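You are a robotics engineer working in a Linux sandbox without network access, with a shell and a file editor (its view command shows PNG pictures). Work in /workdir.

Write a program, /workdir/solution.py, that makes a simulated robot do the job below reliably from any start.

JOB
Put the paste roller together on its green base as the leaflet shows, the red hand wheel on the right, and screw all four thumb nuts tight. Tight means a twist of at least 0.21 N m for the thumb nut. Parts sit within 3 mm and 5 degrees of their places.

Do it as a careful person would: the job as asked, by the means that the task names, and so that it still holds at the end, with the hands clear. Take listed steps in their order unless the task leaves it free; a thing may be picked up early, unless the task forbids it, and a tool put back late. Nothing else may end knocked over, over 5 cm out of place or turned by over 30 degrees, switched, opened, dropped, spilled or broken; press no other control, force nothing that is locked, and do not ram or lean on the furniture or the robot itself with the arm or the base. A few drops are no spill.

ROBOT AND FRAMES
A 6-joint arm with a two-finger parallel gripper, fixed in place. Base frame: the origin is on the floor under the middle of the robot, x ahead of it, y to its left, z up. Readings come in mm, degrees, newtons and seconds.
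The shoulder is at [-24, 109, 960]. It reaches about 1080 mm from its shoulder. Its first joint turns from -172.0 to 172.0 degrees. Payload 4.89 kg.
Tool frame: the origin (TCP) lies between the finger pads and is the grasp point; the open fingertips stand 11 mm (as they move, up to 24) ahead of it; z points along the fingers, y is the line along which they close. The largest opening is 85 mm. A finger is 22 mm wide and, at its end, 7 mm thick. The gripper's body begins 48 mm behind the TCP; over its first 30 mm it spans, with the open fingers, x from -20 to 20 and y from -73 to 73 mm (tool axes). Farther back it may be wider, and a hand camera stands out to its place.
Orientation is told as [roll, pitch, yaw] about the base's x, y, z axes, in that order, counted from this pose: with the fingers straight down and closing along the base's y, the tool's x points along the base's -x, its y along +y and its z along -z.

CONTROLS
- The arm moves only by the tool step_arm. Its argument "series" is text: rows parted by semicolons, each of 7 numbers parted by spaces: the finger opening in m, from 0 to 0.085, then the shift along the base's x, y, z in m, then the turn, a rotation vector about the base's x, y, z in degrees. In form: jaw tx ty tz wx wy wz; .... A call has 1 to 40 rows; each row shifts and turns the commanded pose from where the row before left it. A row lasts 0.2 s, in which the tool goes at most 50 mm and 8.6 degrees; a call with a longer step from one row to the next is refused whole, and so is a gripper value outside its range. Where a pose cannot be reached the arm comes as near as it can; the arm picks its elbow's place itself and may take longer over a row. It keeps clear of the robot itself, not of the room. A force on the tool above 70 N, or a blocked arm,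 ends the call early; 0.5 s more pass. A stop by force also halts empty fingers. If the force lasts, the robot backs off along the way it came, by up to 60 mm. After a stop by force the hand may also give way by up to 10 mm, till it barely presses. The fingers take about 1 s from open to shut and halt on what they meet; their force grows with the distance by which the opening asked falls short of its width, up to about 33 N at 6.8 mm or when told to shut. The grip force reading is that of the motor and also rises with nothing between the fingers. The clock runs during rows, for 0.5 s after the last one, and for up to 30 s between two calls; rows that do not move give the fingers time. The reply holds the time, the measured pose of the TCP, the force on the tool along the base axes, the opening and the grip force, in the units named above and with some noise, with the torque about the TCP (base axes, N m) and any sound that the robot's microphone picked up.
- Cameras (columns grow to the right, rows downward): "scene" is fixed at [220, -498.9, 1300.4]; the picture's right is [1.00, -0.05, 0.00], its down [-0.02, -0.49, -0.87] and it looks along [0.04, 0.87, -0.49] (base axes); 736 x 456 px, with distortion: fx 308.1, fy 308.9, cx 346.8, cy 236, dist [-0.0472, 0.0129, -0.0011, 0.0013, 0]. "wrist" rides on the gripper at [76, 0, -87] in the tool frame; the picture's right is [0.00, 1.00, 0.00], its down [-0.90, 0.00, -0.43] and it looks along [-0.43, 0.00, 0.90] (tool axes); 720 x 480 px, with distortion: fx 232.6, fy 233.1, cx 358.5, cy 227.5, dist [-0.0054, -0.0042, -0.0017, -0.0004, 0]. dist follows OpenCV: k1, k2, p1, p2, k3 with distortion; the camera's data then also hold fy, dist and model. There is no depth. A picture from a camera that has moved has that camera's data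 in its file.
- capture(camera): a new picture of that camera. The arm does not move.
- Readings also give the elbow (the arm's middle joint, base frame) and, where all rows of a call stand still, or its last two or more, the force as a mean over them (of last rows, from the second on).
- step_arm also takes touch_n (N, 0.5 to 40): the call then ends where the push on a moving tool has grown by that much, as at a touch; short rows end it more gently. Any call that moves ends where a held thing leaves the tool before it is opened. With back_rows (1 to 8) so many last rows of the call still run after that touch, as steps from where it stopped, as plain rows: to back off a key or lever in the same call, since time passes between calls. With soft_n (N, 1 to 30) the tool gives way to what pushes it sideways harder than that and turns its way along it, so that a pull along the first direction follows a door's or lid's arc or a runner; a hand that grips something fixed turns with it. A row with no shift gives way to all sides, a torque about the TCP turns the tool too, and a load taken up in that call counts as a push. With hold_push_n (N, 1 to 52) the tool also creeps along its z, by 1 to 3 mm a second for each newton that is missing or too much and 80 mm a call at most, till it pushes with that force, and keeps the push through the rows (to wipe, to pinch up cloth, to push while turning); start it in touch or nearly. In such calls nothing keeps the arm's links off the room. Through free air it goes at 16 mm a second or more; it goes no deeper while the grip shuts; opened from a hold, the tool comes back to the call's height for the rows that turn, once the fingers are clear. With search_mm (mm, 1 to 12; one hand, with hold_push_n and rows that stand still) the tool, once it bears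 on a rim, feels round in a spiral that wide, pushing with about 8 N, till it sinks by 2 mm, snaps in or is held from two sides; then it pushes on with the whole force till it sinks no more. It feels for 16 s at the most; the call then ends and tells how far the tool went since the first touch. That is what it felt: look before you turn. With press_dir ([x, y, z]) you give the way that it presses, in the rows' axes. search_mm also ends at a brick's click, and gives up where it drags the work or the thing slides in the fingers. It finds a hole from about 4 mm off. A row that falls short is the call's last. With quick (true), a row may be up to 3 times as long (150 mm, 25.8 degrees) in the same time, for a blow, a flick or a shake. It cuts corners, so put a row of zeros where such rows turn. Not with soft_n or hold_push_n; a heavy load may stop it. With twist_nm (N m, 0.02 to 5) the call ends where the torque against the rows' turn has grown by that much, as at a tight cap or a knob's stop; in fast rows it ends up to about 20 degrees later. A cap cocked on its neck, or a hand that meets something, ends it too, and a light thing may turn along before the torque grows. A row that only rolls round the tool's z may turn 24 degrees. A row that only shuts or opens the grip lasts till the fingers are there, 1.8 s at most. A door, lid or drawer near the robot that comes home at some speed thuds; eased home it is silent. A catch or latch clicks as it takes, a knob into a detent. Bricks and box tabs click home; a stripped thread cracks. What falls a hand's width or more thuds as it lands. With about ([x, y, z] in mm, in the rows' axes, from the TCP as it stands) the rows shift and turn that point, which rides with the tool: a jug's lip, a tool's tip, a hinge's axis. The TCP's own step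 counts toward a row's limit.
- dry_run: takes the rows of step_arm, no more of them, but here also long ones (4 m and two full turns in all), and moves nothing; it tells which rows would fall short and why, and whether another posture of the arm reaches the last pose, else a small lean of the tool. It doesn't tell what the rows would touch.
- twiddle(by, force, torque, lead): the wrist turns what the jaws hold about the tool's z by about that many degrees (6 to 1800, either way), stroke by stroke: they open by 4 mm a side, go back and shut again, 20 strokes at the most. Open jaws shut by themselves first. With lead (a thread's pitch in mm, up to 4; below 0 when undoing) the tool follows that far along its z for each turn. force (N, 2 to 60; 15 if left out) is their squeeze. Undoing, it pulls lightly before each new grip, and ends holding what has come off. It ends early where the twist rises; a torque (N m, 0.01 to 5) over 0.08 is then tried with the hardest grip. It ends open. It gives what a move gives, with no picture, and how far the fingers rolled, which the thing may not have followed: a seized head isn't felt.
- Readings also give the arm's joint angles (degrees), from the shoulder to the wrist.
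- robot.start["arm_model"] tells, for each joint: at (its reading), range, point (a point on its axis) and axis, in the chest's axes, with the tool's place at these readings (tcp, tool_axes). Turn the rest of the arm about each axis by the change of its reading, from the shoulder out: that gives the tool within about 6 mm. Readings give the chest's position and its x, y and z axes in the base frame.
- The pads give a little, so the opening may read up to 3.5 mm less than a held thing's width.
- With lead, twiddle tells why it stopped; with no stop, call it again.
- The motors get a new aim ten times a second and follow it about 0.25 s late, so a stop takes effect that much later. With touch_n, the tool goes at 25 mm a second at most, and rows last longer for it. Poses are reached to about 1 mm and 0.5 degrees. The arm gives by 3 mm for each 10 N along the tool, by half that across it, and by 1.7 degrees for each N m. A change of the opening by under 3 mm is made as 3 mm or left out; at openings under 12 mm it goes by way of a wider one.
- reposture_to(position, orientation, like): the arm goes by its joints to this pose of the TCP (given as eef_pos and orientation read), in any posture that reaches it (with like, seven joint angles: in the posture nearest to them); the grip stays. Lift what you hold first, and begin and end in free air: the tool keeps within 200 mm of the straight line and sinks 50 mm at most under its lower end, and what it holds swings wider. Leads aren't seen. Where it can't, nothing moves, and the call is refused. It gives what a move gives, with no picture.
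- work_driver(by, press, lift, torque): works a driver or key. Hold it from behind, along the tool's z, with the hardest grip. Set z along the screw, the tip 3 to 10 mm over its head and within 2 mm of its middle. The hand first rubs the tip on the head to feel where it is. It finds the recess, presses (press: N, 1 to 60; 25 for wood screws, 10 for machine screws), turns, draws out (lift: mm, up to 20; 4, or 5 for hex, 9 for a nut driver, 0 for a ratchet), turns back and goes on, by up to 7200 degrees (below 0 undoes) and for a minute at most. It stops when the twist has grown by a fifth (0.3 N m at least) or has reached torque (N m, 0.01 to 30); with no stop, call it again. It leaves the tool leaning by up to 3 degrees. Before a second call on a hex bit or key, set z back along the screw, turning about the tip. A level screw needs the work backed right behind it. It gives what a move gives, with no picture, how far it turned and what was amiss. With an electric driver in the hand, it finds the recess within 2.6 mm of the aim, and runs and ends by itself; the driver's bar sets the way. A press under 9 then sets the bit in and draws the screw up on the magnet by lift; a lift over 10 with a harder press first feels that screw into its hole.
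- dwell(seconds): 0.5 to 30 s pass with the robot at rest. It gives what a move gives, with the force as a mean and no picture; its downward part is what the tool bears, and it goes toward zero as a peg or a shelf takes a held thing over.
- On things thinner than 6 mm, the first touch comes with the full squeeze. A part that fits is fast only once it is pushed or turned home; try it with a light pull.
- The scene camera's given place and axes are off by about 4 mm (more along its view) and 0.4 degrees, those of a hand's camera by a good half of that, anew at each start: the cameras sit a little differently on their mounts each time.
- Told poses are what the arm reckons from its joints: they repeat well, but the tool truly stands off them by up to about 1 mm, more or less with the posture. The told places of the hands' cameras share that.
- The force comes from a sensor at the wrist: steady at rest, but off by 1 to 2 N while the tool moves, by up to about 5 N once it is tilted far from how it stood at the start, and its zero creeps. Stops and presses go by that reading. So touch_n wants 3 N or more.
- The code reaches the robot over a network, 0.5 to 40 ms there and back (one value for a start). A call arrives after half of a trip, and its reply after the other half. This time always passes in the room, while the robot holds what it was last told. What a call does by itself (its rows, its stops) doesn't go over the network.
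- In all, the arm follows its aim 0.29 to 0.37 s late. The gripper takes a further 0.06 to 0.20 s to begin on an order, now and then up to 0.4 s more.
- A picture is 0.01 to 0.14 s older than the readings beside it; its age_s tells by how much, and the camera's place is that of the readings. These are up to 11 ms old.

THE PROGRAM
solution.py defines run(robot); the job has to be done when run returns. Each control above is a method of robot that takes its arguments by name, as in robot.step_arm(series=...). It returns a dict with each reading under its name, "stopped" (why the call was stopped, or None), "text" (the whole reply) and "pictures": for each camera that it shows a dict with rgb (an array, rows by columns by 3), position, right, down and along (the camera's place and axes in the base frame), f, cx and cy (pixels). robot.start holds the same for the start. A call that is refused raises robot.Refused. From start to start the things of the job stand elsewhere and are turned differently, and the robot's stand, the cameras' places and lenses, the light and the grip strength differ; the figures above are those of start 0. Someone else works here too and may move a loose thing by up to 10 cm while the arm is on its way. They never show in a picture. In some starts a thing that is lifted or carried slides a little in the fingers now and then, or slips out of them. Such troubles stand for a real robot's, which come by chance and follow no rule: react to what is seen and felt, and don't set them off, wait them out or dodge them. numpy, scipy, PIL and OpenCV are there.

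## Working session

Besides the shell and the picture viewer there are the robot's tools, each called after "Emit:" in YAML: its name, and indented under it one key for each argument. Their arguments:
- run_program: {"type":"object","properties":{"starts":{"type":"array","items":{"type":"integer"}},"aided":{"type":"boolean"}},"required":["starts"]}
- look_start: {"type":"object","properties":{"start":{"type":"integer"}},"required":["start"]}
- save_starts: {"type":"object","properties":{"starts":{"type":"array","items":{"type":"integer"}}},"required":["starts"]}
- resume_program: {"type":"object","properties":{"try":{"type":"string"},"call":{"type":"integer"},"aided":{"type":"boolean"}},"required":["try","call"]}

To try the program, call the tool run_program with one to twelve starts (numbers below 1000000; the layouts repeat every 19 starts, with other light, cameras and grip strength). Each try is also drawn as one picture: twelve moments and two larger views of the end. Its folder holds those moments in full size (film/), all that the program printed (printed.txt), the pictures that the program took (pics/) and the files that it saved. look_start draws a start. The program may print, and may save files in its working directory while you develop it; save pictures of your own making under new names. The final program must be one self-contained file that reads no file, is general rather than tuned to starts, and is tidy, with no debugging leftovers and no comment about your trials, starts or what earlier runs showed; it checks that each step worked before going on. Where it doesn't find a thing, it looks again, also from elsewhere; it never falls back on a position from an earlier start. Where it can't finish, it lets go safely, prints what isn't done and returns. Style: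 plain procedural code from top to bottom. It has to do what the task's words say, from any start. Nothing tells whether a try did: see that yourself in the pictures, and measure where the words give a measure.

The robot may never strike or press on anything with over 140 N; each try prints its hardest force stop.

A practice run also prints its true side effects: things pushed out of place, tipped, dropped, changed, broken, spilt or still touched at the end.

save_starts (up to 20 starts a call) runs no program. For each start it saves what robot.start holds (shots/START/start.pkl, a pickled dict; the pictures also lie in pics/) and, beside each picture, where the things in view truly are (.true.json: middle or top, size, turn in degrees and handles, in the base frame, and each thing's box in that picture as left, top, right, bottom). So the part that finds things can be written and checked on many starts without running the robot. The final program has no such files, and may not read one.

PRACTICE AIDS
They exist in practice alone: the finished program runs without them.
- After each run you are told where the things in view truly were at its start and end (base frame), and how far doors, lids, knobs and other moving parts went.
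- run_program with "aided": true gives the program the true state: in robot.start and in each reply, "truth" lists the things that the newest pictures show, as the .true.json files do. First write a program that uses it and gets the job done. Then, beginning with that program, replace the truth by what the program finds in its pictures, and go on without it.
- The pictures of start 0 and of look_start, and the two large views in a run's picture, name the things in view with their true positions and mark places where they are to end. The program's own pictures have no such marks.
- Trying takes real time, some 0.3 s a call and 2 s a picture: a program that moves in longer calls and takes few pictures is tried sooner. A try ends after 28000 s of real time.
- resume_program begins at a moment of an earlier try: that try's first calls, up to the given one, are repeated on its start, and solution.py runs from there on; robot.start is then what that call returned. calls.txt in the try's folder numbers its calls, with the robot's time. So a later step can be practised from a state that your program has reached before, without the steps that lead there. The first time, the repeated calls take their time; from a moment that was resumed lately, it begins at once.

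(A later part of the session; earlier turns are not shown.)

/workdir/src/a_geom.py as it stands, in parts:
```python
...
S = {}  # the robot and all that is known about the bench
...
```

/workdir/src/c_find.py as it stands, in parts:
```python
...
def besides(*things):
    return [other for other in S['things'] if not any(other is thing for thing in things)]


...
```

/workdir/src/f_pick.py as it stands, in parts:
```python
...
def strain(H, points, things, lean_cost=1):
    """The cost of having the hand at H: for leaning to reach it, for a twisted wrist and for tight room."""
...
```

```bash
cd /workdir && cat src/f_pick.py
```

```text
# ---------------------------------------------------------------- choosing a grasp

def room(points, things):
    """How far, up to 10 mm, points stay clear of the things and of the space under them."""
    least = 10.0
    for thing in things:
        corners = apply(thing['pose'], SHAPES[thing['kind']]['corners'])
        near = (points < corners.max(0) + 10).all(1) & (points[:, :2] > corners.min(0)[:2] - 10).all(1)
        local = apply(inv(thing['pose']), points[near])
        for solid in SHAPES[thing['kind']]['solids'] * bool(len(local)):
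            upper = solid['normals'] @ thing['pose'][2, :3] > -0.25
            least = (local @ solid['normals'][upper].T - solid['limits'][upper]).max(1).min(initial=least)
    return least


def strain(H, points, things, lean_cost=1):
    """The cost of having the hand at H: for leaning to reach it, for a twisted wrist and for tight room."""
    reached = leaned(H)
    lean, yaw = np.linalg.norm(rotvec(reached @ inv(H))), abs(unfold(H)[6])
    if yaw > 135 or H[2, 2] < 0.45:
        return np.inf
    points = apply(reached, points)
    gap = min(room(points, things), 8 * (points[:, 2].min() - S['table']))
    return lean_cost * lean + (yaw / 90) ** 2 + max(0, 7 - gap) / 4 + 2 * max(0, 3 - gap) ** 2


def opening(thing, G, width, hands):
    """The cost of taking a part with the hand at G in its frame, and the better of the openings in `hands` for it."""
    return min((strain(thing['pose'] @ G, points, besides(thing)) + (width + 12 - jaw) / 2, jaw)
               for jaw, points in hands.items())


def hands_for(width):
    return {jaw: hand_points(jaw) for jaw in (width + 12, width + 5)}


def grasps(kind):
    """All ways to take a part across its width, as (cost, the hand's pose in the part's frame), cheapest first."""
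    width, heights, span = GRIPS[kind]
    top = SHAPES[kind]['corners'][:, 2].max() if heights[0] > 0 else 0
    ways = []
    for yaw, height, shift, pitch in itertools.product(
            range(0, 360, min(LOOKS[kind][2], 180)), heights, np.unique(np.linspace(-span, span, 2 * (span // 10) + 1)),
            range(-30, 31, 5)):
        tip = height + 11 * abs(np.sin(np.radians(pitch))) * (heights[0] > 0)
        along = shift - (top - tip) / 2 * np.tan(np.radians(pitch))
        G = pose(yaw=yaw + 90 * (kind == 'block')) @ pose(along, 0, tip, 0, pitch) @ pose(z=tip_depth(width))
        ways.append((abs(pitch) / 10 + abs(shift) / 15 + (height - heights[0]) / 8, G))
    return sorted(ways, key=lambda way: way[0])


def sweep(H, stud):
    """The hand poses, 6 degrees apart and clockwise about a stud, that join on to H and that the arm reaches."""
    def onward(step):
        poses = (turned(H, [0, 0, step * k], stud) for k in range(1, 40))
        return list(itertools.takewhile(lambda P: spare_reach(P) >= 0 and abs(unfold(P)[6]) < 115, poses))
    return onward(6)[::-1] + [H] + onward(-6)


def choose_grasp(thing, seat, entry):
    """The best plan for taking a part and seating it: its cost, the grasp, width and opening, and the part's goal."""
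    kind, best = thing['kind'], {'cost': np.inf}
    width = GRIPS[kind][0]
    hands, leaving = hands_for(width), hand_points(width + 7)
    for cost, G in grasps(kind) * bool(thing['pose'][2, 2] > 0.7):
        if cost >= best['cost']:
            break
        goal = min((seat @ pose(yaw=turn) for turn in range(0, 360, LOOKS[kind][2])),
                   key=lambda goal: abs(unfold(goal @ G)[6]) - min(0, spare_reach(raised(goal @ G, entry))))
        taking, jaw = opening(thing, G, width, hands)
        cost += taking + failures(thing['pose'] @ G)
        if cost < best['cost']:
            cost += strain(raised(goal @ G, LET_GO.get(kind, 0)), leaving, besides(thing), 0)
            cost += max(0, -spare_reach(raised(goal @ G, entry + 8)))
            cost += max(0, 19 - len(sweep(goal @ G, seat[:3, 3]))) if kind == 'nut' else 0
        if cost < best['cost']:
            best = {'cost': cost, 'thing': thing, 'grasp': G, 'width': width, 'jaw': jaw, 'goal': goal}
    return best


def failures(H):
    """A cost for gripping at H again when that has gone wrong before."""
    return 3 * sum(apart(H, other) + np.linalg.norm(rotvec(H @ inv(other))) < 9 for other in S['bad grips'])


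def turns_left(kind, up):
    """How many quarter turns between the fingers bring a part upright that lies with its own axis `up` upward."""
    if abs(up[2]) > 0.7:
        return 0 if up[2] > 0 or kind in EITHER_WAY_UP else 2
    return 1 if abs(up[0]) > 0.7 or np.ptp(SHAPES[kind]['corners'][:, 0]) < 83 else 2


def turning_grasps(kind, T):
    """Ways to take a part that lies at T and set it down a quarter turn nearer to upright or, at a cost, as it lay.

    Each is (cost, the hand's pose in the part's frame, the width, the part's pose at rest afterwards).
    """
    axes, size = np.vstack([np.eye(3), -np.eye(3)]), np.ptp(SHAPES[kind]['corners'], axis=0)
    size[1:] = GRIPS[kind][0] if kind == 'drum' else size[1:]
    up, ways = axes[(axes @ T[2, :3]).argmax()], []
    for across, quarter in itertools.product(axes[(axes @ up == 0) & (abs(axes) @ size < 83)], (90, -90, 0)):
        F = pose(*middle_of(kind))
        F[:3, :3] = np.c_[np.cross(across, up), across, up]
        length, width, height = size @ abs(F[:3, :3])
        after = inv(F @ pose(pitch=quarter))
        if quarter and turns_left(kind, after[2, :3]) >= turns_left(kind, up):
            continue
        for skew, shift in itertools.product((0, -15, 15), {0, *np.multiply(SIDES, length // 100 * 15)}):
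            pitch = quarter / 2 + skew
            sin, cos, sin_after = np.sin(np.radians([pitch, 90 - pitch, pitch - quarter]))
            out = max(min(length / 2 / (abs(sin) + 1e-6), height / 2 / cos) - 18, -10)
            x, z = out * sin + shift, max(out * cos, 1.2 + 11 * abs(sin) - height / 2)
            if quarter:
                x = np.sign(quarter) * max(np.sign(quarter) * x, 1.2 + 11 * abs(sin_after) - length / 2)
            ways.append((8 * (quarter == 0) + abs(skew) / 15 + abs(shift) / 10,
                         F @ pose(x, 0, z, 0, pitch) @ pose(z=tip_depth(width)), width, resting(kind, after)))
    return ways


def choose_turn(thing):
    """The best plan for taking a part that cannot be seated as it lies, so as to lay it down in a better way."""
    plans, hands = [], {}
    for cost, G, width, rest in turning_grasps(thing['kind'], thing['pose']):
        hands[width] = hands.get(width) or hands_for(width)
        taking, jaw = opening(thing, G, width, hands[width])
        cost += taking + failures(thing['pose'] @ G) + 99 * (apply(rest @ G, hands[width][jaw])[:, 2].min() < 0.5)
        plans.append({'cost': cost, 'thing': thing, 'grasp': G, 'width': width, 'jaw': jaw, 'rest': rest})
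    return min(plans, key=lambda plan: plan['cost'])


def free_place(rest):
    """The best pose on the table for the held part, lying as in `rest`: with room to let go and to take it again."""
    kind, others, points = S['held']['kind'], besides(S['held']), hand_points(S['width'] + 12)
    bench = cv2.erode(cv2.fillConvexPoly(np.zeros((320, 320), np.uint8), S['bench'], 1), np.ones((9, 9)))
    space = cv2.distanceTransform((skyline(others) < S['table'] + 1).astype(np.uint8), cv2.DIST_L2, 5) * bench
    places = []
    for _ in range(4):
        column, row = cv2.minMaxLoc(space)[3]
        cv2.circle(space, (column, row), 10, 0, -1)
        for yaw in range(0, 360, 30):
            P = pose(5 * column, 5 * (row - 160), S['table'], yaw) @ rest
            crowding = 10 - room(apply(P, SHAPES[kind]['points']), others)
            places.append((strain(P @ inv(S['in hand']), points, others, 5) + crowding ** 2 + apart(P, S['hand']) / 200, P))
    best = (np.inf, places[0][1])
    for cost, P in sorted(places, key=lambda place: place[0])[:16]:
        if cost < best[0]:
            again = choose_turn({**S['held'], 'pose': righted(kind, P)})['cost']
            best = min(best, (cost + again, P), key=lambda place: place[0])
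    log('place', best[0], best[1][:3, 3], unfold(best[1] @ inv(S['in hand'])))
    return best[1]
```

```bash
cd /workdir && cat src/g_work.py; cat dev/build.sh dev/wrap.py dev/noscrew.py dev/dropper.py dev/sum.sh dev/resume.sh
```

```text
# ---------------------------------------------------------------- taking, seating and setting down a part

def assembly():
    return [thing for thing in S['things'] if thing.get('placed')]


def take(plan):
    """Grips a part as planned. False if it is not there, or the fingers do not close on it as they should."""
    thing, G, width = plan['thing'], plan['grasp'], plan['width']
    H = thing['pose'] @ G
    top = apply(thing['pose'], SHAPES[thing['kind']]['corners'])[:, 2].max()
    hover = max(50, top + 15 - apply(H, hand_points(plan['jaw']))[:, 2].min())
    if not travel(raised(H, hover), jaw=plan['jaw']):
        return False
    starts = [turned(pose(x, y) @ thing['pose'], [0, 0, yaw])
              for x, y, yaw in [(0, 0, 0), *itertools.product((-3, 3), (-3, 3), (-1.5, 1.5))]]
    T, share, edges = best_fit(thing, starts, [look()], ON_TABLE)
    log('refit', thing['kind'], T[:3, 3] - thing['pose'][:3, 3], rotvec(T @ inv(thing['pose'])), share, edges)
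    if share < 0.42 or edges < 20:
        return False
    thing['pose'], H = T, leaned(T @ G)
    move(leaned(raised(H, hover - 12)), H, pace=5, touch_n=8)
    if apart(S['hand'], H) < 2.5:
        move(jaw=width - 9, still=2)
    log('grip', S['width'], S['reply']['finger_force'])
    if abs(S['width'] - width) < 2.5 and S['reply']['finger_force'] > 8:
        view, between = look(), S['hand'] @ pose(z=-15)
        T = fit([thing], [view], (1, 0.3, 0.5, 0.2, 0.2, 0.3), besides(thing), frame=between)[0]
        seen, held_share, _ = fit([{**thing, 'pose': T}], [view], IN_HAND, besides(thing), frame=between)
        log('held', (inv(S['hand']) @ T @ G)[:3, 3], rotvec(inv(S['hand']) @ T @ G), held_share)
        if held_share > 0.5 * share:
            S.update({'held': thing, 'held width': S['width'], 'in hand': inv(S['hand']) @ T, 'seen': inv(S['hand']) @ seen})
            return True
    log('BAD grip')
    S['bad grips'].append(H)
    move(jaw=plan['jaw'], still=2)
    return False


def see_held(view, gain):
    """Follows the part if it has slid in the fingers: if, slid, it fits the view better by `gain`."""
    between, before = S['hand'] @ pose(z=-15), S['hand'] @ S['seen']
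    starts = [between @ pose(0, 0, z, 0, pitch) @ inv(between) @ before for z in (0, -4, -8, -12) for pitch in (0, -5, 5)]
    same = best_fit(S['held'], [before], [view], (0.1, 0.2, 0.1, 0.1, 0.1, 0.2), between)[1]
    T, share, _ = best_fit(S['held'], starts, [view], IN_HAND, between)
    log('slid?', S['held']['kind'], (inv(between) @ T @ inv(before) @ between)[:3, 3], rotvec(inv(between) @ T @ inv(before) @ between), same, share)
    if share > same + gain:
        log('SLID')
        S['in hand'], S['seen'] = inv(S['hand']) @ T @ inv(S['seen']) @ S['in hand'], inv(S['hand']) @ T
        S['held']['pose'] = S['hand'] @ S['in hand']


def see_assembly(view):
    """The level shift and turn that bring the assembly, as it is known, to where the view shows it."""
    T, share, _ = fit(assembly(), [view], (1, 1, 1, 0.01, 0.01, 0.2), besides(*assembly()), (4, 2.5, 1.5))
    log('assembly', T[:3, 3] - S['base']['pose'][:3, 3], rotvec(T @ inv(S['base']['pose'])), share)
    return raised(T, S['base']['pose'][2, 3] - T[2, 3]) @ inv(S['base']['pose']) if share > 0.35 else pose()


def lower(H, tolerance):
    """Lowers the held part till the hand is at H, feeling for the way in where it catches more than `tolerance` above."""
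    for _ in range(6):
        before = S['hand'][2, 3]
        move(raised(H, -1.5), pace=3, touch_n=7)
        log('down', S['hand'][:3, 3] - H[:3, 3], rotvec(inv(H) @ S['hand']))
        short, stuck = S['hand'][2, 3] - H[2, 3], S['hand'][2, 3] > before - 1.5
        if not S['held'] or short < (tolerance if stuck else 2.5):
            return bool(S['held'])
        if stuck:
            mark('stuck')
            move(still=2, hold_push_n=8, search_mm=3.5, press_dir=[0, 0, -1])
            S['aim'] = S['hand']
            log('searched', S['hand'][:3, 3] - H[:3, 3], rotvec(inv(H) @ S['hand']))
            if not S['held'] or S['hand'][2, 3] > before - 3:
                return False
            H = pose(*S['hand'][:2, 3] - H[:2, 3]) @ H
    return False


def let_go(spare):
    move(jaw=S['held width'] + spare, still=2)
    S['held'] = None
    renew_aim()


def seat_part(goal, entry):
    """Carries the held part round the assembly to its seat, lowers it and lets go. False if it doesn't get there."""
    thing, base = S['held'], S['base']['pose']
    (x, y, _), side = apply(inv(base), thing['pose'][:3, 3]), apply(inv(base), goal[:3, 3])[0] / 95
    hover = raised(goal @ inv(S['in hand']), entry + 12)
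    in_front = pose(*(apply(base, [150 * side, -140, 0]) - goal[:3, 3])[:2]) @ hover
    direct = x * side > 130 or (abs(x) < 130 and y > -140)
    if not travel(*[in_front] * (not direct), hover):
        return False
    for gain in (0.1, 0.02):
        view = look()
        see_held(view, gain)
        H = see_assembly(view) @ goal @ inv(S['in hand'])
        points = hand_points(S['width'] + 7)
        clear = next((dz for dz in range(entry) if room(apply(raised(H, dz), points), besides(thing)) > 1.2), 0)
        move(raised(H, entry + 4), pace=5, still=2)
        if S['held'] and lower(raised(H, clear + 2 * (clear > 0)), 2.5 if entry < 10 else 7):
            let_go(7)
            thing['pose'] = goal
            return True
        if not S['held'] or not move(raised(S['aim'], H[2, 3] + entry + 12 - S['aim'][2, 3]), pace=5, still=3):
            break
        renew_aim()
    return False


def set_down(rest):
    """Lays the held part on a free place of the table, lying as in `rest`, and lets go."""
    thing, place = S['held'], free_place(rest)
    log('PUT', thing['kind'])
    if travel(raised(place @ inv(S['in hand']), 20)):
        see_held(look(), 0.1)
        H = place @ inv(S['in hand'])
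        move(raised(H, 14), pace=5)
        move(raised(H, -8), pace=2, touch_n=4)
    if not S['held']:
        return False
    let_go(12)
    thing['pose'] = righted(thing['kind'], place)
    return True


def at_seat(kind, T, seat):
    """Whether a part at T sits within 3 mm and 5 degrees of its seat; a nut may be anywhere on its thread."""
    off = inv(seat) @ righted(kind, T)
    yaw, pitch, roll = angles(off)
    if kind == 'nut':
        return np.hypot(*off[:2, 3]) < 3 and -RUN_DOWN - 3 < off[2, 3] < 4
    return np.linalg.norm(off[:3, 3]) < 3 and np.linalg.norm([wrap(yaw, LOOKS[kind][2]), pitch, roll]) < 5


def seen_at_seat(thing, seat):
    """Lifts the hand off a part that it has let go of, and looks whether that sits on its seat."""
    T, share, _ = best_fit(thing, [thing['pose']], [look_from(raised(S['aim'], S['table'] + 180 - S['aim'][2, 3]))], (2,) * 6)
    log('seated?', thing['kind'], (inv(thing['pose']) @ T)[:3, 3], rotvec(inv(thing['pose']) @ T), share)
    return share > 0.45 and at_seat(thing['kind'], T, seat)


def fit_part(kind, seat, entry):
    """Brings a part of this kind onto a seat, going after it if it is moved or slips. Returns it, or None."""
    seats, doubts = [raised(seat, dz) for dz in range(0, entry + 1, 10)], 0
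    for _ in range(10):
        mark(kind)
        loose = [thing for thing in of_kind(kind) if not thing.get('placed')]
        place = seat
        if loose:
            plan = min((choose_grasp(thing, seat, entry) for thing in loose), key=lambda plan: plan['cost'])
            if plan['cost'] > 20:
                turn = min(map(choose_turn, loose), key=lambda plan: plan['cost'])
                plan = turn if turn['cost'] + 10 < plan['cost'] or 'goal' not in plan else plan
            thing = plan['thing']
            log('STEP' if 'goal' in plan else 'TURN', kind, plan['cost'], plan['grasp'][:3, 3], angles(plan['grasp']), plan['width'], plan['jaw'])
            taken = take(plan)
            doubts = 0 if taken else doubts + 1
            if taken and 'goal' in plan and seat_part(plan['goal'], entry) and seen_at_seat(thing, seat):
                return thing
            if S['held'] and set_down(plan.get('rest', resting(kind, pose()))):
                continue
            S['things'], place = besides(thing), thing['pose']
        log('AGAIN', kind)
        thing = find_again(kind, place, seats, doubts - 1)
        if not thing and not loose:
            break
        if thing and at_seat(kind, thing['pose'], seat):
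            return thing
    return None


# ---------------------------------------------------------------- screwing a nut down

def twist(stud):
    """The torque in N m with which a nut resists being tightened."""
    lever = (S['hand'][:3, 3] - stud) / 1000
    return S['reply']['wrist_torque'][2] + np.cross(lever, S['reply']['ft_force'])[2]


def is_tight(stud):
    """Turns the gripped nut on in small steps. True if it twice bears clearly more than the twist asked for."""
    twists = [0, 0]
    while len(twists) < 15 and sorted(twists)[-2] < TIGHT + 0.15:
        move(turned(S['aim'], [0, 0, -3], stud), still=2)
        twists.append(twist(stud))
    log('twist', np.array(twists))
    return sorted(twists)[-2] > TIGHT + 0.07


def screw_down(nut, seat):
    """Turns a nut down its stud, stroke by stroke, till it is tight. False if it doesn't end tight on its bridge."""
    stud, width, turn, tight = seat[:3, 3], GRIPS['nut'][0], 0, False
    nut['pose'] = pose(*stud, angles(nut['pose'])[0])
    hands = [nut['pose'] @ G for _, G in grasps('nut')]
    arcs = [sweep(H, stud) for H in hands if abs(unfold(H)[6]) < 40 and spare_reach(H) >= 0]
    arc = max(arcs, key=lambda arc: min(len(arc), 19))
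    arc = arc[(len(arc) - 1) % 6:]  # whole tenths of a turn, so that the pads meet two flats each time
    level = bool(arc[0][2, 2] > 0.9999)
    if not (travel(raised(arc[0], 25), jaw=width + 8) and move(arc[0], pace=5, touch_n=8)):
        return False
    while not tight and turn < 3300:
        stroke = [raised(H, -min(RUN_DOWN, 0.7 + PITCH * (turn + 6 * k) / 360)) for k, H in enumerate(arc)]
        brisk = level and turn < 1600
        move(jaw=width - 9, still=1)
        if abs(S['width'] - width) > 2.5:
            break
        tight = not move(*stroke[-1 if brisk else 1:], twist_nm=TIGHT + 0.04, quick=brisk) and is_tight(stud)
        turn += 6 * (len(arc) - 1)
        move(jaw=width + 8, still=1)
        if not tight:
            move(*[raised(H, stroke[-1][2, 3] - H[2, 3]) for H in arc[::-1][-1 if level else 1:]], quick=level)
    move(jaw=width + 8, still=1)
    views = [look_from(pose(*stud + [-15, 25 * s, 60], -35 * s)) for s in SIDES]
    starts = [pose(*stud - [0, 0, dz], yaw) for dz in (RUN_DOWN, RUN_DOWN / 2, 0) for yaw in (0, 12, 24)]
    nut['pose'], share, _ = best_fit(nut, starts, views, (1, 1, 3, 0.01, 0.01, 9))
    log('screwed', tight, turn, nut['pose'][:3, 3] - stud, share)
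    return tight and share > 0.35 and nut['pose'][2, 3] < stud[2] - RUN_DOWN + 3


# ---------------------------------------------------------------- the job

def begin(robot):
    S.update({'robot': robot, 'held': None, 'jaw': 85.0, 'table': 740.0, 'things': [], 'bad grips': [], 'done': 0})
    note(robot.start)
    picture = robot.start['pictures']['wrist']
    told = pose(*picture['position'])
    told[:3, :3] = Rotation.from_matrix(np.c_[picture['right'], picture['down'], picture['along']]).as_matrix()
    S['aim'], S['mount'] = S['hand'], inv(S['hand']) @ told
    S['shoulder'] = np.add(robot.start['chest position'], robot.start['arm_model']['point'][0])


def assemble():
    """Goes through the leaflet's steps for as long as each one works."""
    for kind, seat, entry in STEPS[S['done']:]:
        seat = S['base']['pose'] @ seat
        thing = fit_part(kind, seat, entry)
        if not thing or (kind == 'nut' and not (screw_down(thing, seat) or screw_down(thing, seat))):
            log('FAILED', kind)
            return
        thing['placed'] = True
        S['done'] += 1


def run(robot):
    begin(robot)
    try:
        if survey():
            assemble()
    except robot.Refused as refusal:
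        print('The robot refused a move:', refusal)
        S['aim'] = S['hand']
    if S['held']:
        set_down(resting(S['held']['kind'], pose()))
    travel(pose(S['hand'][0, 3] - 100, S['hand'][1, 3], S['table'] + 280), jaw=85)
    if S['done'] < len(STEPS):
        print('Not done:', ', '.join(step[0] for step in STEPS[S['done']:]))
    else:
        print('The paste roller is together and its four nuts are tight.')
#!/bin/bash
cd /workdir; cat src/*.py $1 dev/wrap.py > solution.py; python -m py_compile solution.py && wc -l solution.py


# DEV WRAPPER
import pickle, time, base64, zlib
np.set_printoptions(precision=2, suppress=True, linewidth=200)
REC, MARKS, CALLS, LOG = [], {}, [0], open('log.txt', 'w')
def log(*a):
    print(file=LOG, *[round(float(x), 2) if isinstance(x, (float, np.floating)) else x for x in a], flush=True)
def _state():
    return pickle.dumps({k: v for k, v in S.items() if k not in ('robot', 'reply', 'views')})
def mark(name):
    MARKS[CALLS[0]] = _state(); log('MARK', name, 'call', CALLS[0])
class _Robot:
    def __init__(self, r): self.r = r; self.start = r.start; self.Refused = r.Refused
    def __getattr__(self, n):
        f = getattr(self.r, n)
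        def g(**k):
            CALLS[0] += 1; r = f(**k)
            if 'truth' in r and r['truth']: S['truth'] = r['truth']
            return r
        return g
_look, _note, _run = look, note, run
def look():
    v = _look(); REC.append(_state()); log('  .pic', len(REC) - 1)
    for t in S.get('truth', []):
        c = np.array(t['centre']); key = (t['name'], *t['centre'], t['yaw'], t['tilt'])
        if S.get('held') and S['held']['kind'] in t['name'] and np.linalg.norm(c - S['hand'][:3, 3]) < 70 and 'base' not in t['name']:
            T = S['hand'] @ S['in hand']; k = SHAPES[S['held']['kind']]['corners']; e = c - apply(T, (k.min(0) + k.max(0)) / 2)
            if 25 > np.abs(e).max() > 2 or t['tilt'] > 1: log('TRUE held off', t['name'], e @ S['hand'][:3, :3], 'tilt', t['tilt'])
        elif not any(k[0] == key[0] and np.abs(np.subtract(k[1:4], key[1:4])).max() < 2.5 and k[5] == key[5] for k in SEEN):
            if len(SEEN) > 15: log('TRUE new', key, 'rel', apply(inv(S['base']['pose']), c) if 'base' in S else '')
            SEEN.append(key)
    return v
SEEN = []
_KEYS = ('t:', 'eef_pos', 'orientation', 'ft_force', 'wrist_torque', 'grip_width', 'finger_force', 'joint angles', 'elbow', 'chest', 'truth', 'joints allow')
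def note(r):
    _note(r)
    log('  .%d' % CALLS[0], r['t'], r['eef_pos'], r['orientation'], 'F', r['ft_force'], 'T', r['wrist_torque'], 'w', r['grip_width'], r['finger_force'],
        *[l[:260].replace('the force on the tool changed by as much as was asked', 'TOUCH') for l in r.get('text', '').split('\n') if l.strip() and not l.startswith(_KEYS) and 'mean' not in l][:4])
def run(robot):
    t0 = time.time()
    try:
        if 'RESUME' in globals():
            S.update(pickle.loads(zlib.decompress(base64.b64decode(RESUME[1])))); CALLS[0] = RESUME[0]
            S['robot'] = _Robot(robot); note(robot.start); resumed()
        else: _run(_Robot(robot))
    finally:
        REC.append(_state()); pickle.dump(REC, open('rec.pkl', 'wb')); pickle.dump(MARKS, open('marks.pkl', 'wb')); log('real', time.time() - t0, 'cpu', time.process_time())


def screw_down(nut, seat):
    return True


# practice only: opens the jaws once for each part, somewhere on its way
_move0, _seat0, DROP = move, seat_part, {'rows': None, 'done': set()}
def seat_part(goal, entry):
    rng = np.random.default_rng(int(S['base']['pose'][0, 3] * 1000) + S['done'])
    DROP['rows'] = int(rng.integers(1, 32)) if S['done'] not in DROP['done'] and rng.random() < DROP_P.get(S['held']['kind'], 0) else None
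    DROP['done'].add(S['done'])
    try: return _seat0(goal, entry)
    finally: DROP['rows'] = None
class _Dropping:
    def __init__(self, r): self.r = r
    def step_arm(self, series, **k):
        rows = series.split('; ')
        if DROP['rows'] is None or not S['held'] or k: return self.r.step_arm(series=series, **k)
        n = DROP['rows']
        if n >= len(rows):
            DROP['rows'] -= len(rows); return self.r.step_arm(series=series, **k)
        DROP['rows'] = None
        r = self.r.step_arm(series='; '.join(rows[:n] + ['%.4f ' % (min(85, S['held width'] + 4) / 1000) + w.split(' ', 1)[1] for w in (rows[n:n + 3] + ['0 0 0 0 0 0 0'] * 3)[:4]]))
        log('BAD luck: dropped', S['held']['kind'], 'row', n, apply(inv(S['base']['pose']), r['eef_pos']))
        r = self.r.step_arm(series='%.4f 0 0 0 0 0 0' % (S['jaw'] / 1000)); r['stopped'] = 'dropped'
        return r
def move(*a, **k):
    r = S['robot']; S['robot'] = _Dropping(r)
    try: return _move0(*a, **k)
    finally: S['robot'] = r
DROP_P = dict.fromkeys(GRIPS, 0.5)
#!/bin/bash
for d in /workdir/runs/$1*; do echo "== $(basename $d) $(tail -1 $d/log.txt) stuck $(grep -c 'MARK stuck' $d/log.txt)"; grep -E "TRUE held|FAILED|MARK lost|AGAIN|^found|left the tool|thud|crack|TURN|PUT|BAD${2:+|$2}" $d/log.txt | sed 's/ F \[.*\] w / w /; s/; the commanded.*//' | cut -c1-170; grep -B1 SLID $d/log.txt | grep slid; head -c 600 $d/printed.txt; done
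#!/bin/bash
# resume.sh RUN CALL [extra.py] : builds solution.py with the state marked at that call; runs resumed()
cd /workdir; cat src/*.py dev/resumed.py $3 dev/wrap.py > solution.py
python - $1 $2 <<'P'
import sys,glob,pickle,zlib,base64
r=sys.argv[1];d=glob.glob('/workdir/runs/%s*'%r if '_' not in r else '/workdir/runs/%s_start%s'%tuple(r.split('_')))[0]
m=pickle.load(open(d+'/marks.pkl','rb'))[int(sys.argv[2])]
open('/workdir/solution.py','a').write('RESUME = (%s, %r)\n'%(sys.argv[2],base64.b64encode(zlib.compress(m))));print(d)
P
python -m py_compile solution.py
```

```bash
cd /workdir && python - <<'P'
import re
p='src/f_pick.py'; s=open(p).read()
s=s.replace("strain(thing['pose'] @ G, points, besides(thing)) + (width","strain(thing['pose'] @ G, points, besides(thing, S['held'])) + (width")
open(p,'w').write(s)
P
dev/build.sh; nproc; free -g; ls runs | tail -3; du -sh runs
```

```text
1224 solution.py
2
               total        used        free      shared  buff/cache   available
Mem:               3           0           3           0           0           3
Swap:              0           0           0
018_start6
018_start8
018_start9
894M	runs
```

Emit:
run_program:
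  starts: [19,21,22,24,25,29,33,35]
  aided: true

```text
start 19: the program ran to its end; ended at 1029 s after 530 calls; force stops 0; side effects: none; picture: runs/019_start19/film.png
truly, at the start (base frame, mm): paste roller base middle [788.0, 159.0, 804.0], turned -93.0 degrees; side cheek middle [760.0, -13.0, 781.0], turned -83.0 degrees; bearing block middle [671.0, 119.0, 753.0], turned -89.0 degrees; bridge middle [658.0, -208.0, 746.0], turned 52.0 degrees; side cheek middle [738.0, -90.0, 781.0], turned -75.0 degrees; bearing block middle [640.0, 35.0, 753.0], turned 165.0 degrees; bridge middle [571.0, -62.0, 746.0], turned -108.0 degrees; paste trough middle [631.0, 228.0, 754.0], turned 101.0 degrees; feed plate middle [832.0, -218.0, 753.0], turned 173.0 degrees; paste drum middle [736.0, 470.0, 772.0], turned -8.0 degrees; rubber roller middle [717.0, 396.0, 772.0], turned -8.0 degrees; scraper middle [710.0, 343.0, 762.0], turned -8.0 degrees; thumb nut middle [518.0, 326.0, 747.0], turned -81.0 degrees; thumb nut middle [537.0, 189.0, 747.0], turned 14.0 degrees; thumb nut middle [617.0, 99.0, 747.0], turned -128.0 degrees; thumb nut middle [580.0, 35.0, 747.0], turned 49.0 degrees
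truly, at the end (base frame, mm): paste roller base middle [787.0, 159.0, 804.0], turned -93.0 degrees; side cheek middle [804.0, 253.0, 797.0], turned -93.0 degrees; bearing block middle [804.0, 253.0, 810.0], turned -93.0 degrees; bridge middle [795.0, 64.0, 844.0], turned 87.0 degrees; side cheek middle [795.0, 64.0, 797.0], turned -93.0 degrees; bearing block middle [795.0, 64.0, 810.0], turned 87.0 degrees; bridge middle [805.0, 253.0, 844.0], turned -93.0 degrees; paste trough middle [800.0, 158.0, 770.0], turned -93.0 degrees; feed plate middle [748.0, 161.0, 798.0], turned -93.0 degrees; paste drum middle [799.0, 150.0, 792.0], turned -93.0 degrees; rubber roller middle [799.0, 159.0, 829.0], turned 87.0 degrees; scraper middle [826.0, 157.0, 797.0], turned 87.0 degrees; thumb nut middle [833.0, 61.0, 857.0], turned -105.0 degrees; thumb nut middle [767.0, 255.0, 857.0], turned 12.0 degrees; thumb nut middle [757.0, 65.0, 857.0], turned -136.0 degrees; thumb nut middle [843.0, 251.0, 857.0], turned 45.0 degrees
The paste roller is together and its four nuts are tight.

start 21: the program ran to its end; ended at 1034 s after 520 calls; force stops 0; side effects: none; picture: runs/019_start21/film.png
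truly, at the start (base frame, mm): paste roller base middle [734.0, 167.0, 804.0], turned -86.0 degrees; side cheek middle [699.0, -56.0, 781.0], turned -174.0 degrees; bearing block middle [507.0, -120.0, 753.0], turned 16.0 degrees; bridge middle [562.0, -57.0, 746.0], turned -81.0 degrees; side cheek middle [799.0, -153.0, 781.0], turned 70.0 degrees; bearing block middle [476.0, 254.0, 753.0], turned 99.0 degrees; bridge middle [610.0, -143.0, 746.0], turned -96.0 degrees; paste trough middle [572.0, 176.0, 754.0], turned -93.0 degrees; feed plate middle [574.0, -250.0, 753.0], turned 13.0 degrees; paste drum middle [669.0, 470.0, 772.0], turned -4.0 degrees; rubber roller middle [655.0, 395.0, 772.0], turned -4.0 degrees; scraper middle [651.0, 341.0, 762.0], turned -4.0 degrees; thumb nut middle [537.0, 285.0, 747.0], turned -136.0 degrees; thumb nut middle [479.0, 178.0, 747.0], turned -170.0 degrees; thumb nut middle [495.0, 2.0, 747.0], turned -28.0 degrees; thumb nut middle [612.0, 27.0, 747.0], turned -177.0 degrees
truly, at the end (base frame, mm): paste roller base middle [734.0, 167.0, 804.0], turned -86.0 degrees; side cheek middle [753.0, 73.0, 797.0], turned -86.0 degrees; bearing block middle [753.0, 73.0, 810.0], turned 93.0 degrees; bridge middle [753.0, 74.0, 844.0], turned -86.0 degrees; side cheek middle [739.0, 263.0, 797.0], turned 94.0 degrees; bearing block middle [739.0, 263.0, 810.0], turned 94.0 degrees; bridge middle [739.0, 263.0, 844.0], turned -86.0 degrees; paste trough middle [746.0, 168.0, 770.0], turned 94.0 degrees; feed plate middle [694.0, 166.0, 798.0], turned -86.0 degrees; paste drum middle [747.0, 160.0, 792.0], turned -86.0 degrees; rubber roller middle [746.0, 168.0, 829.0], turned -86.0 degrees; scraper middle [772.0,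 171.0, 797.0], turned -86.0 degrees; thumb nut middle [702.0, 260.0, 857.0], turned -161.0 degrees; thumb nut middle [715.0, 71.0, 857.0], turned 168.0 degrees; thumb nut middle [777.0, 265.0, 857.0], turned -53.0 degrees; thumb nut middle [790.0, 76.0, 857.0], turned 162.0 degrees
The paste roller is together and its four nuts are tight.

start 22: the program ran to its end; ended at 942 s after 484 calls; force stops 0; side effects: none; picture: runs/019_start22/film.png
truly, at the start (base frame, mm): paste roller base middle [784.0, 141.0, 804.0], turned -91.0 degrees; side cheek middle [726.0, -253.0, 781.0], turned 82.0 degrees; bearing block middle [726.0, -45.0, 753.0], turned -84.0 degrees; bridge middle [637.0, -35.0, 746.0], turned 121.0 degrees; side cheek middle [876.0, -117.0, 781.0], turned -91.0 degrees; bearing block middle [804.0, -33.0, 753.0], turned 57.0 degrees; bridge middle [580.0, -101.0, 746.0], turned -90.0 degrees; paste trough middle [629.0, 194.0, 754.0], turned -104.0 degrees; feed plate middle [724.0, -177.0, 753.0], turned -1.0 degrees; paste drum middle [675.0, 442.0, 772.0], turned 11.0 degrees; rubber roller middle [681.0, 366.0, 772.0], turned 11.0 degrees; scraper middle [691.0, 313.0, 762.0], turned 11.0 degrees; thumb nut middle [535.0, 280.0, 747.0], turned -121.0 degrees; thumb nut middle [538.0, 196.0, 747.0], turned 105.0 degrees; thumb nut middle [543.0, 137.0, 747.0], turned -62.0 degrees; thumb nut middle [575.0, 54.0, 747.0], turned -73.0 degrees
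truly, at the end (base frame, mm): paste roller base middle [784.0, 141.0, 804.0], turned -91.0 degrees; side cheek middle [796.0, 45.0, 797.0], turned 89.0 degrees; bearing block middle [798.0, 236.0, 810.0], turned -90.0 degrees; bridge middle [796.0, 46.0, 844.0], turned 89.0 degrees; side cheek middle [798.0, 236.0, 797.0], turned -91.0 degrees; bearing block middle [796.0, 45.0, 810.0], turned 89.0 degrees; bridge middle [797.0, 235.0, 844.0], turned -91.0 degrees; paste trough middle [797.0, 140.0, 770.0], turned -91.0 degrees; feed plate middle [746.0, 142.0, 798.0], turned -91.0 degrees; paste drum middle [797.0, 132.0, 792.0], turned -91.0 degrees; rubber roller middle [797.0, 141.0, 829.0], turned 89.0 degrees; scraper middle [823.0, 140.0, 797.0], turned 89.0 degrees; thumb nut middle [759.0, 236.0, 857.0], turned -134.0 degrees; thumb nut middle [757.0, 46.0, 857.0], turned 81.0 degrees; thumb nut middle [835.0, 235.0, 857.0], turned -60.0 degrees; thumb nut middle [833.0, 45.0, 857.0], turned -60.0 degrees
The paste roller is together and its four nuts are tight.

start 24: the program ran to its end; ended at 1010 s after 493 calls; force stops 0; side effects: none; picture: runs/019_start24/film.png
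truly, at the start (base frame, mm): paste roller base middle [727.0, 126.0, 804.0], turned -88.0 degrees; side cheek middle [750.0, -42.0, 781.0], turned -90.0 degrees; bearing block middle [505.0, -71.0, 753.0], turned -131.0 degrees; bridge middle [620.0, -67.0, 746.0], turned 83.0 degrees; side cheek middle [833.0, -122.0, 781.0], turned -89.0 degrees; bearing block middle [576.0, -7.0, 753.0], turned -141.0 degrees; bridge middle [850.0, -194.0, 746.0], turned 84.0 degrees; paste trough middle [586.0, 210.0, 754.0], turned -95.0 degrees; feed plate middle [654.0, -187.0, 753.0], turned -5.0 degrees; paste drum middle [716.0, 452.0, 772.0], turned -10.0 degrees; rubber roller middle [694.0, 378.0, 772.0], turned -10.0 degrees; scraper middle [532.0, 400.0, 752.0], turned 85.0 degrees; thumb nut middle [495.0, 255.0, 747.0], turned -64.0 degrees; thumb nut middle [487.0, 143.0, 747.0], turned 75.0 degrees; thumb nut middle [557.0, 90.0, 747.0], turned 83.0 degrees; thumb nut middle [503.0, -16.0, 747.0], turned 116.0 degrees
truly, at the end (base frame, mm): paste roller base middle [727.0, 126.0, 804.0], turned -88.0 degrees; side cheek middle [737.0, 221.0, 797.0], turned -88.0 degrees; bearing block middle [737.0, 221.0, 810.0], turned -88.0 degrees; bridge middle [742.0, 31.0, 844.0], turned 92.0 degrees; side cheek middle [742.0, 31.0, 797.0], turned -88.0 degrees; bearing block middle [742.0, 31.0, 810.0], turned -89.0 degrees; bridge middle [737.0, 221.0, 844.0], turned 92.0 degrees; paste trough middle [739.0, 126.0, 770.0], turned 92.0 degrees; feed plate middle [688.0, 125.0, 798.0], turned -88.0 degrees; paste drum middle [740.0, 118.0, 792.0], turned -89.0 degrees; rubber roller middle [740.0, 126.0, 829.0], turned -88.0 degrees; scraper middle [766.0,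 127.0, 797.0], turned -89.0 degrees; thumb nut middle [704.0, 30.0, 857.0], turned -96.0 degrees; thumb nut middle [780.0, 32.0, 857.0], turned 47.0 degrees; thumb nut middle [699.0, 220.0, 857.0], turned 50.0 degrees; thumb nut middle [775.0, 222.0, 857.0], turned 83.0 degrees
The paste roller is together and its four nuts are tight.

start 25: the program ran to its end; ended at 1233 s after 559 calls; force stops 0; side effects: none; picture: runs/019_start25/film.png
truly, at the start (base frame, mm): paste roller base middle [929.0, 64.0, 804.0], turned -94.0 degrees; side cheek middle [964.0, -143.0, 781.0], turned -91.0 degrees; bearing block middle [692.0, -60.0, 753.0], turned 176.0 degrees; bridge middle [782.0, -44.0, 746.0], turned 14.0 degrees; side cheek middle [946.0, -219.0, 781.0], turned -94.0 degrees; bearing block middle [659.0, 153.0, 753.0], turned -178.0 degrees; bridge middle [807.0, -194.0, 746.0], turned -55.0 degrees; paste trough middle [778.0, 104.0, 754.0], turned -88.0 degrees; feed plate middle [794.0, -330.0, 753.0], turned 20.0 degrees; paste drum middle [856.0, 365.0, 772.0], turned -3.0 degrees; rubber roller middle [845.0, 289.0, 772.0], turned -3.0 degrees; scraper middle [842.0, 236.0, 762.0], turned -3.0 degrees; thumb nut middle [711.0, 165.0, 747.0], turned 42.0 degrees; thumb nut middle [714.0, 101.0, 747.0], turned -86.0 degrees; thumb nut middle [707.0, 44.0, 747.0], turned -82.0 degrees; thumb nut middle [712.0, -126.0, 747.0], turned -88.0 degrees
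truly, at the end (base frame, mm): paste roller base middle [928.0, 64.0, 804.0], turned -94.0 degrees; side cheek middle [948.0, 158.0, 797.0], turned -94.0 degrees; bearing block middle [948.0, 157.0, 810.0], turned 86.0 degrees; bridge middle [935.0, -32.0, 844.0], turned 86.0 degrees; side cheek middle [934.0, -32.0, 797.0], turned -94.0 degrees; bearing block middle [935.0, -32.0, 810.0], turned -94.0 degrees; bridge middle [948.0, 157.0, 844.0], turned -94.0 degrees; paste trough middle [941.0, 63.0, 770.0], turned 86.0 degrees; feed plate middle [890.0, 66.0, 798.0], turned -94.0 degrees; paste drum middle [940.0, 54.0, 792.0], turned -94.0 degrees; rubber roller middle [942.0, 63.0, 829.0], turned 86.0 degrees; scraper middle [967.0, 61.0, 797.0], turned 86.0 degrees; thumb nut middle [972.0, -34.0, 857.0], turned 43.0 degrees; thumb nut middle [985.0, 155.0, 857.0], turned -98.0 degrees; thumb nut middle [896.0, -29.0, 857.0], turned -101.0 degrees; thumb nut middle [910.0, 160.0, 857.0], turned -98.0 degrees
The paste roller is together and its four nuts are tight.

start 29: the program ran to its end; ended at 964 s after 491 calls; force stops 0; side effects: none; picture: runs/019_start29/film.png
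truly, at the start (base frame, mm): paste roller base middle [786.0, 65.0, 804.0], turned -88.0 degrees; side cheek middle [858.0, -282.0, 781.0], turned 95.0 degrees; bearing block middle [837.0, -177.0, 753.0], turned -17.0 degrees; bridge middle [724.0, -109.0, 746.0], turned -92.0 degrees; side cheek middle [619.0, -18.0, 781.0], turned -84.0 degrees; bearing block middle [866.0, -115.0, 753.0], turned -78.0 degrees; bridge middle [663.0, -212.0, 746.0], turned -83.0 degrees; paste trough middle [645.0, 107.0, 754.0], turned -80.0 degrees; feed plate middle [637.0, -302.0, 753.0], turned 13.0 degrees; paste drum middle [775.0, 361.0, 772.0], turned -8.0 degrees; rubber roller middle [755.0, 287.0, 772.0], turned -8.0 degrees; scraper middle [576.0, 294.0, 752.0], turned 77.0 degrees; thumb nut middle [544.0, 125.0, 747.0], turned 25.0 degrees; thumb nut middle [564.0, 54.0, 747.0], turned -31.0 degrees; thumb nut middle [613.0, -161.0, 747.0], turned -165.0 degrees; thumb nut middle [530.0, -4.0, 747.0], turned 102.0 degrees
truly, at the end (base frame, mm): paste roller base middle [786.0, 65.0, 804.0], turned -88.0 degrees; side cheek middle [794.0, 160.0, 797.0], turned 92.0 degrees; bearing block middle [801.0, -29.0, 810.0], turned -87.0 degrees; bridge middle [794.0, 161.0, 844.0], turned -88.0 degrees; side cheek middle [801.0, -29.0, 797.0], turned -87.0 degrees; bearing block middle [794.0, 161.0, 810.0], turned -87.0 degrees; bridge middle [801.0, -29.0, 844.0], turned -87.0 degrees; paste trough middle [799.0, 66.0, 770.0], turned -88.0 degrees; feed plate middle [747.0, 63.0, 798.0], turned -88.0 degrees; paste drum middle [798.0, 57.0, 792.0], turned -87.0 degrees; rubber roller middle [797.0, 65.0, 829.0], turned -88.0 degrees; scraper middle [824.0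, 67.0, 797.0], turned -88.0 degrees; thumb nut middle [832.0, 162.0, 857.0], turned -20.0 degrees; thumb nut middle [840.0, -28.0, 857.0], turned -63.0 degrees; thumb nut middle [756.0, 159.0, 857.0], turned 163.0 degrees; thumb nut middle [764.0, -31.0, 857.0], turned 46.0 degrees
The paste roller is together and its four nuts are tight.

start 33: the program ran to its end; ended at 1224 s after 319 calls; force stops 0; side effects: none; picture: runs/019_start33/film.png
truly, at the start (base frame, mm): paste roller base middle [862.0, 159.0, 804.0], turned -94.0 degrees; side cheek middle [905.0, -47.0, 781.0], turned -91.0 degrees; bearing block middle [687.0, -129.0, 753.0], turned -55.0 degrees; bridge middle [772.0, -30.0, 746.0], turned 108.0 degrees; side cheek middle [1011.0, -156.0, 781.0], turned 166.0 degrees; bearing block middle [637.0, -40.0, 753.0], turned -120.0 degrees; bridge middle [898.0, -106.0, 746.0], turned -108.0 degrees; paste trough middle [725.0, 212.0, 754.0], turned -90.0 degrees; feed plate middle [803.0, -215.0, 753.0], turned -11.0 degrees; paste drum middle [857.0, 452.0, 772.0], turned -1.0 degrees; rubber roller middle [847.0, 376.0, 772.0], turned -1.0 degrees; scraper middle [847.0, 322.0, 762.0], turned -1.0 degrees; thumb nut middle [655.0, 311.0, 747.0], turned -108.0 degrees; thumb nut middle [647.0, 160.0, 747.0], turned 28.0 degrees; thumb nut middle [718.0, 98.0, 747.0], turned -145.0 degrees; thumb nut middle [798.0, -117.0, 747.0], turned -16.0 degrees
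truly, at the end (base frame, mm): paste roller base middle [862.0, 159.0, 804.0], turned -94.0 degrees; side cheek middle [881.0, 253.0, 797.0], turned -94.0 degrees; bearing block middle [687.0, -129.0, 753.0], turned -55.0 degrees; bridge middle [772.0, -30.0, 746.0], turned 108.0 degrees; side cheek middle [1050.0, -165.0, 781.0], turned 167.0 degrees; bearing block middle [637.0, -40.0, 753.0], turned -120.0 degrees; bridge middle [898.0, -106.0, 746.0], turned -108.0 degrees; paste trough middle [875.0, 159.0, 770.0], turned 86.0 degrees; feed plate middle [803.0, -215.0, 753.0], turned -11.0 degrees; paste drum middle [857.0, 452.0, 772.0], turned -1.0 degrees; rubber roller middle [847.0, 376.0, 772.0], turned -1.0 degrees; scraper middle [847.0, 322.0, 762.0], turned -1.0 degrees; thumb nut middle [655.0, 311.0, 747.0], turned -108.0 degrees; thumb nut middle [647.0, 160.0, 747.0], turned 28.0 degrees; thumb nut middle [718.0, 98.0, 747.0], turned -145.0 degrees; thumb nut middle [798.0, -117.0, 747.0], turned -16.0 degrees
Not done: cheek, feed plate, scraper, drum, block, block, roller, bridge, bridge, nut, nut, nut, nut

start 35: the program ran to its end; ended at 1080 s after 525 calls; force stops 0; side effects: none; picture: runs/019_start35/film.png
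truly, at the start (base frame, mm): paste roller base middle [856.0, 206.0, 804.0], turned -88.0 degrees; side cheek middle [976.0, -90.0, 781.0], turned 170.0 degrees; bearing block middle [648.0, 430.0, 753.0], turned 119.0 degrees; bridge middle [873.0, -90.0, 746.0], turned 85.0 degrees; side cheek middle [918.0, -1.0, 781.0], turned 84.0 degrees; bearing block middle [813.0, 19.0, 753.0], turned 102.0 degrees; bridge middle [689.0, -98.0, 746.0], turned 135.0 degrees; paste trough middle [715.0, 274.0, 754.0], turned -92.0 degrees; feed plate middle [793.0, -194.0, 753.0], turned -1.0 degrees; paste drum middle [804.0, 519.0, 772.0], turned -2.0 degrees; rubber roller middle [793.0, 443.0, 772.0], turned -2.0 degrees; scraper middle [792.0, 390.0, 762.0], turned -2.0 degrees; thumb nut middle [643.0, 338.0, 747.0], turned 23.0 degrees; thumb nut middle [644.0, 273.0, 747.0], turned -125.0 degrees; thumb nut middle [643.0, 207.0, 747.0], turned 163.0 degrees; thumb nut middle [669.0, 102.0, 747.0], turned 63.0 degrees
truly, at the end (base frame, mm): paste roller base middle [855.0, 206.0, 804.0], turned -88.0 degrees; side cheek middle [871.0, 111.0, 797.0], turned 92.0 degrees; bearing block middle [871.0, 112.0, 810.0], turned 92.0 degrees; bridge middle [864.0, 301.0, 844.0], turned 92.0 degrees; side cheek middle [864.0, 302.0, 797.0], turned 92.0 degrees; bearing block middle [863.0, 301.0, 810.0], turned 92.0 degrees; bridge middle [871.0, 112.0, 844.0], turned 92.0 degrees; paste trough middle [868.0, 207.0, 770.0], turned 92.0 degrees; feed plate middle [816.0, 205.0, 798.0], turned -88.0 degrees; paste drum middle [868.0, 198.0, 792.0], turned -88.0 degrees; rubber roller middle [868.0, 206.0, 829.0], turned -88.0 degrees; scraper middle [893.0, 208.0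, 797.0], turned -88.0 degrees; thumb nut middle [909.0, 113.0, 857.0], turned -27.0 degrees; thumb nut middle [826.0, 300.0, 857.0], turned -165.0 degrees; thumb nut middle [902.0, 303.0, 857.0], turned 120.0 degrees; thumb nut middle [833.0, 110.0, 857.0], turned 18.0 degrees
The paste roller is together and its four nuts are tight.
```

```bash
cd /workdir; cp -r src src_old2; dev/sum.sh 019 'screwed' | cut -c1-150
```

```text
== 019_start19 real 1694.88 cpu 54.16 stuck 3
screwed True 2592 [-0.41  0.01 -6.52] 0.86
screwed True 2592 [-0.16  0.1  -6.63] 0.81
screwed True 2376 [-0.11 -0.09 -6.55] 0.86
screwed True 2376 [-0.29  0.11 -6.69] 0.81
The paste roller is together and its four nuts are tight.
== 019_start21 real 1725.56 cpu 54.39 stuck 3
screwed True 2376 [-0.36 -0.17 -6.14] 0.91
screwed True 2376 [-0.03 -0.16 -6.47] 0.89
screwed True 2592 [-0.09  0.03 -6.45] 0.9
screwed True 2376 [-0.22 -0.26 -6.65] 0.86
slid? scraper [-0.29 -0.15  0.75] [ 0.01 -3.93  0.09] 0.87 0.98
The paste roller is together and its four nuts are tight.
== 019_start22 real 1582.23 cpu 54.17 stuck 1
TRUE held off paste trough [-0.01 -0.32  2.27] tilt 0
TRUE held off side cheek [-0.03  0.57  2.3 ] tilt 0
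TRUE held off feed plate [-0.06  0.61  2.46] tilt 0
screwed True 2376 [-0.42 -0.11 -6.58] 0.86
TRUE held off thumb nut [-0.97  1.12  2.15] tilt 0
screwed True 2376 [ 0.18 -0.16 -7.  ] 0.81
TRUE held off thumb nut [-0.34 -0.45  2.19] tilt 0
screwed True 2376 [-0.55  0.01 -6.85] 0.86
TRUE held off thumb nut [-1.23  0.11  3.02] tilt 0
screwed True 2376 [-0.57 -0.09 -6.72] 0.82
slid? bridge [-0.03 -0.01 -2.2 ] [-0.   -0.15  0.12] 0.55 0.91
The paste roller is together and its four nuts are tight.
== 019_start24 real 1559.45 cpu 54.7 stuck 4
screwed True 2376 [-0.21 -0.14 -6.51] 0.89
screwed True 2376 [-0.37  0.15 -6.57] 0.87
screwed True 2376 [-0.18  0.28 -6.36] 0.81
screwed True 2376 [-0.22  0.26 -6.5 ] 0.83
The paste roller is together and its four nuts are tight.
== 019_start25 real 1981.26 cpu 59.16 stuck 1
TRUE held off paste trough [1.6  0.21 2.13] tilt 0
TRUE held off feed plate [-1.63 -0.07  2.24] tilt 1
TRUE held off scraper [1.62 0.44 1.33] tilt 2
TRUE held off paste drum [-1.45  0.39 -2.32] tilt 5
TRUE held off bearing block [-0.38  1.76  2.05] tilt 1
TRUE held off bearing block [-0.27  1.89  2.12] tilt 0
TRUE held off thumb nut [-0.27  0.93  2.47] tilt 0
screwed True 2376 [ 0.01  0.01 -7.01] 0.8
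screwed True 2268 [ 0.35  0.35 -7.  ] 0.85
TRUE held off thumb nut [-0.71  1.89  2.77] tilt 0
screwed True 2376 [-0.45  0.1  -6.78] 0.82
TRUE held off thumb nut [-0.57  1.3   2.4 ] tilt 0
screwed True 2268 [-0.26 -0.19 -6.94] 0.78
slid? drum [ 0.03  0.14 -2.35] [ 0.01  4.75 -0.12] 0.3 0.76
slid? block [-1.44  0.14  1.29] [ 0.01 -0.77 -0.  ] 0.64 0.78
The paste roller is together and its four nuts are tight.
== 019_start29 real 1506.97 cpu 52.64 stuck 5
screwed True 2376 [-0.42 -0.18 -6.79] 0.79
screwed True 2376 [-0.85  0.23 -6.78] 0.82
screwed True 2376 [-0.31  0.11 -7.08] 0.73
screwed True 2376 [-0.59  0.01 -6.91] 0.76
The paste roller is together and its four nuts are tight.
== 019_start33 real 2209.5 cpu 1261.25 stuck 1
BAD grip
AGAIN cheek
found cheek [1027.41 -159.95  781.36] [-103.5   -0.     0. ] 0.85
BAD grip
AGAIN cheek
found cheek [1050.14 -165.02  781.53] [-102.89   -0.      0.  ] 0.79
BAD grip
AGAIN cheek
found cheek [1050.17 -164.86  781.36] [-103.05   -0.      0.  ] 0.74
BAD grip
AGAIN cheek
found cheek [1050.16 -165.12  781.38] [-102.89   -0.      0.  ] 0.72
BAD grip
AGAIN cheek
found cheek [1050.54 -164.96  781.12] [-103.19   -0.      0.  ] 0.71
BAD grip
AGAIN cheek
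found cheek [1050.53 -164.96  781.19] [-103.17   -0.      0.  ] 0.74
BAD grip
AGAIN cheek
found cheek [1050.32 -165.02  781.29] [-102.92   -0.      0.  ] 0.74
BAD grip
AGAIN cheek
found cheek [1050.28 -165.12  781.43] [-103.07   -0.      0.  ] 0.74
BAD grip
AGAIN cheek
found cheek [1050.49 -165.08  781.29] [-103.06   -0.      0.  ] 0.74
BAD grip
AGAIN cheek
found cheek [1050.41 -164.85  781.3 ] [-103.   -0.    0.] 0.75
FAILED cheek
Not done: cheek, feed plate, scraper, drum, block, block, roller, bridge, bridge, nut, nut, nut, nut
== 019_start35 real 1605.2 cpu 83.89 stuck 2
  .172 380.0 [784.5, 12.2, 803.8] [-0.5, 0.0, 22.1] w 12.8 0.0 stopped in row 8: the held thing left the tool
AGAIN bridge
found bridge [753.99 -23.52 745.44] [-150.3   -0.     0. ] 0.83
screwed True 2376 [-0.13 -0.14 -6.38] 0.88
screwed True 2376 [-0.36  0.23 -6.68] 0.85
  .360 737.2 [672.3, 245.4, 803.5] [0.4, 0.2, -5.2] w 17.2 0.1 stopped in row 6: the held thing left the tool
AGAIN nut
found nut [637.37 294.51 752.85] [ 66.48 -12.46  89.36] 0.44
screwed True 2376 [-0.08  0.3  -6.43] 0.87
TURN nut 1.09 [ 0.   18.28 -7.33] [ 90. -60. 180.] 28.4 40.4
PUT nut
TRUE held off thumb nut [-2.07  0.57  0.29] tilt 2
screwed True 2376 [ 0.18  0.21 -6.43] 0.85
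slid? nut [ 0.31  0.13 -0.68] [ 0.01  1.81 -0.02] 0.64 0.91
The paste roller is together and its four nuts are tight.
```

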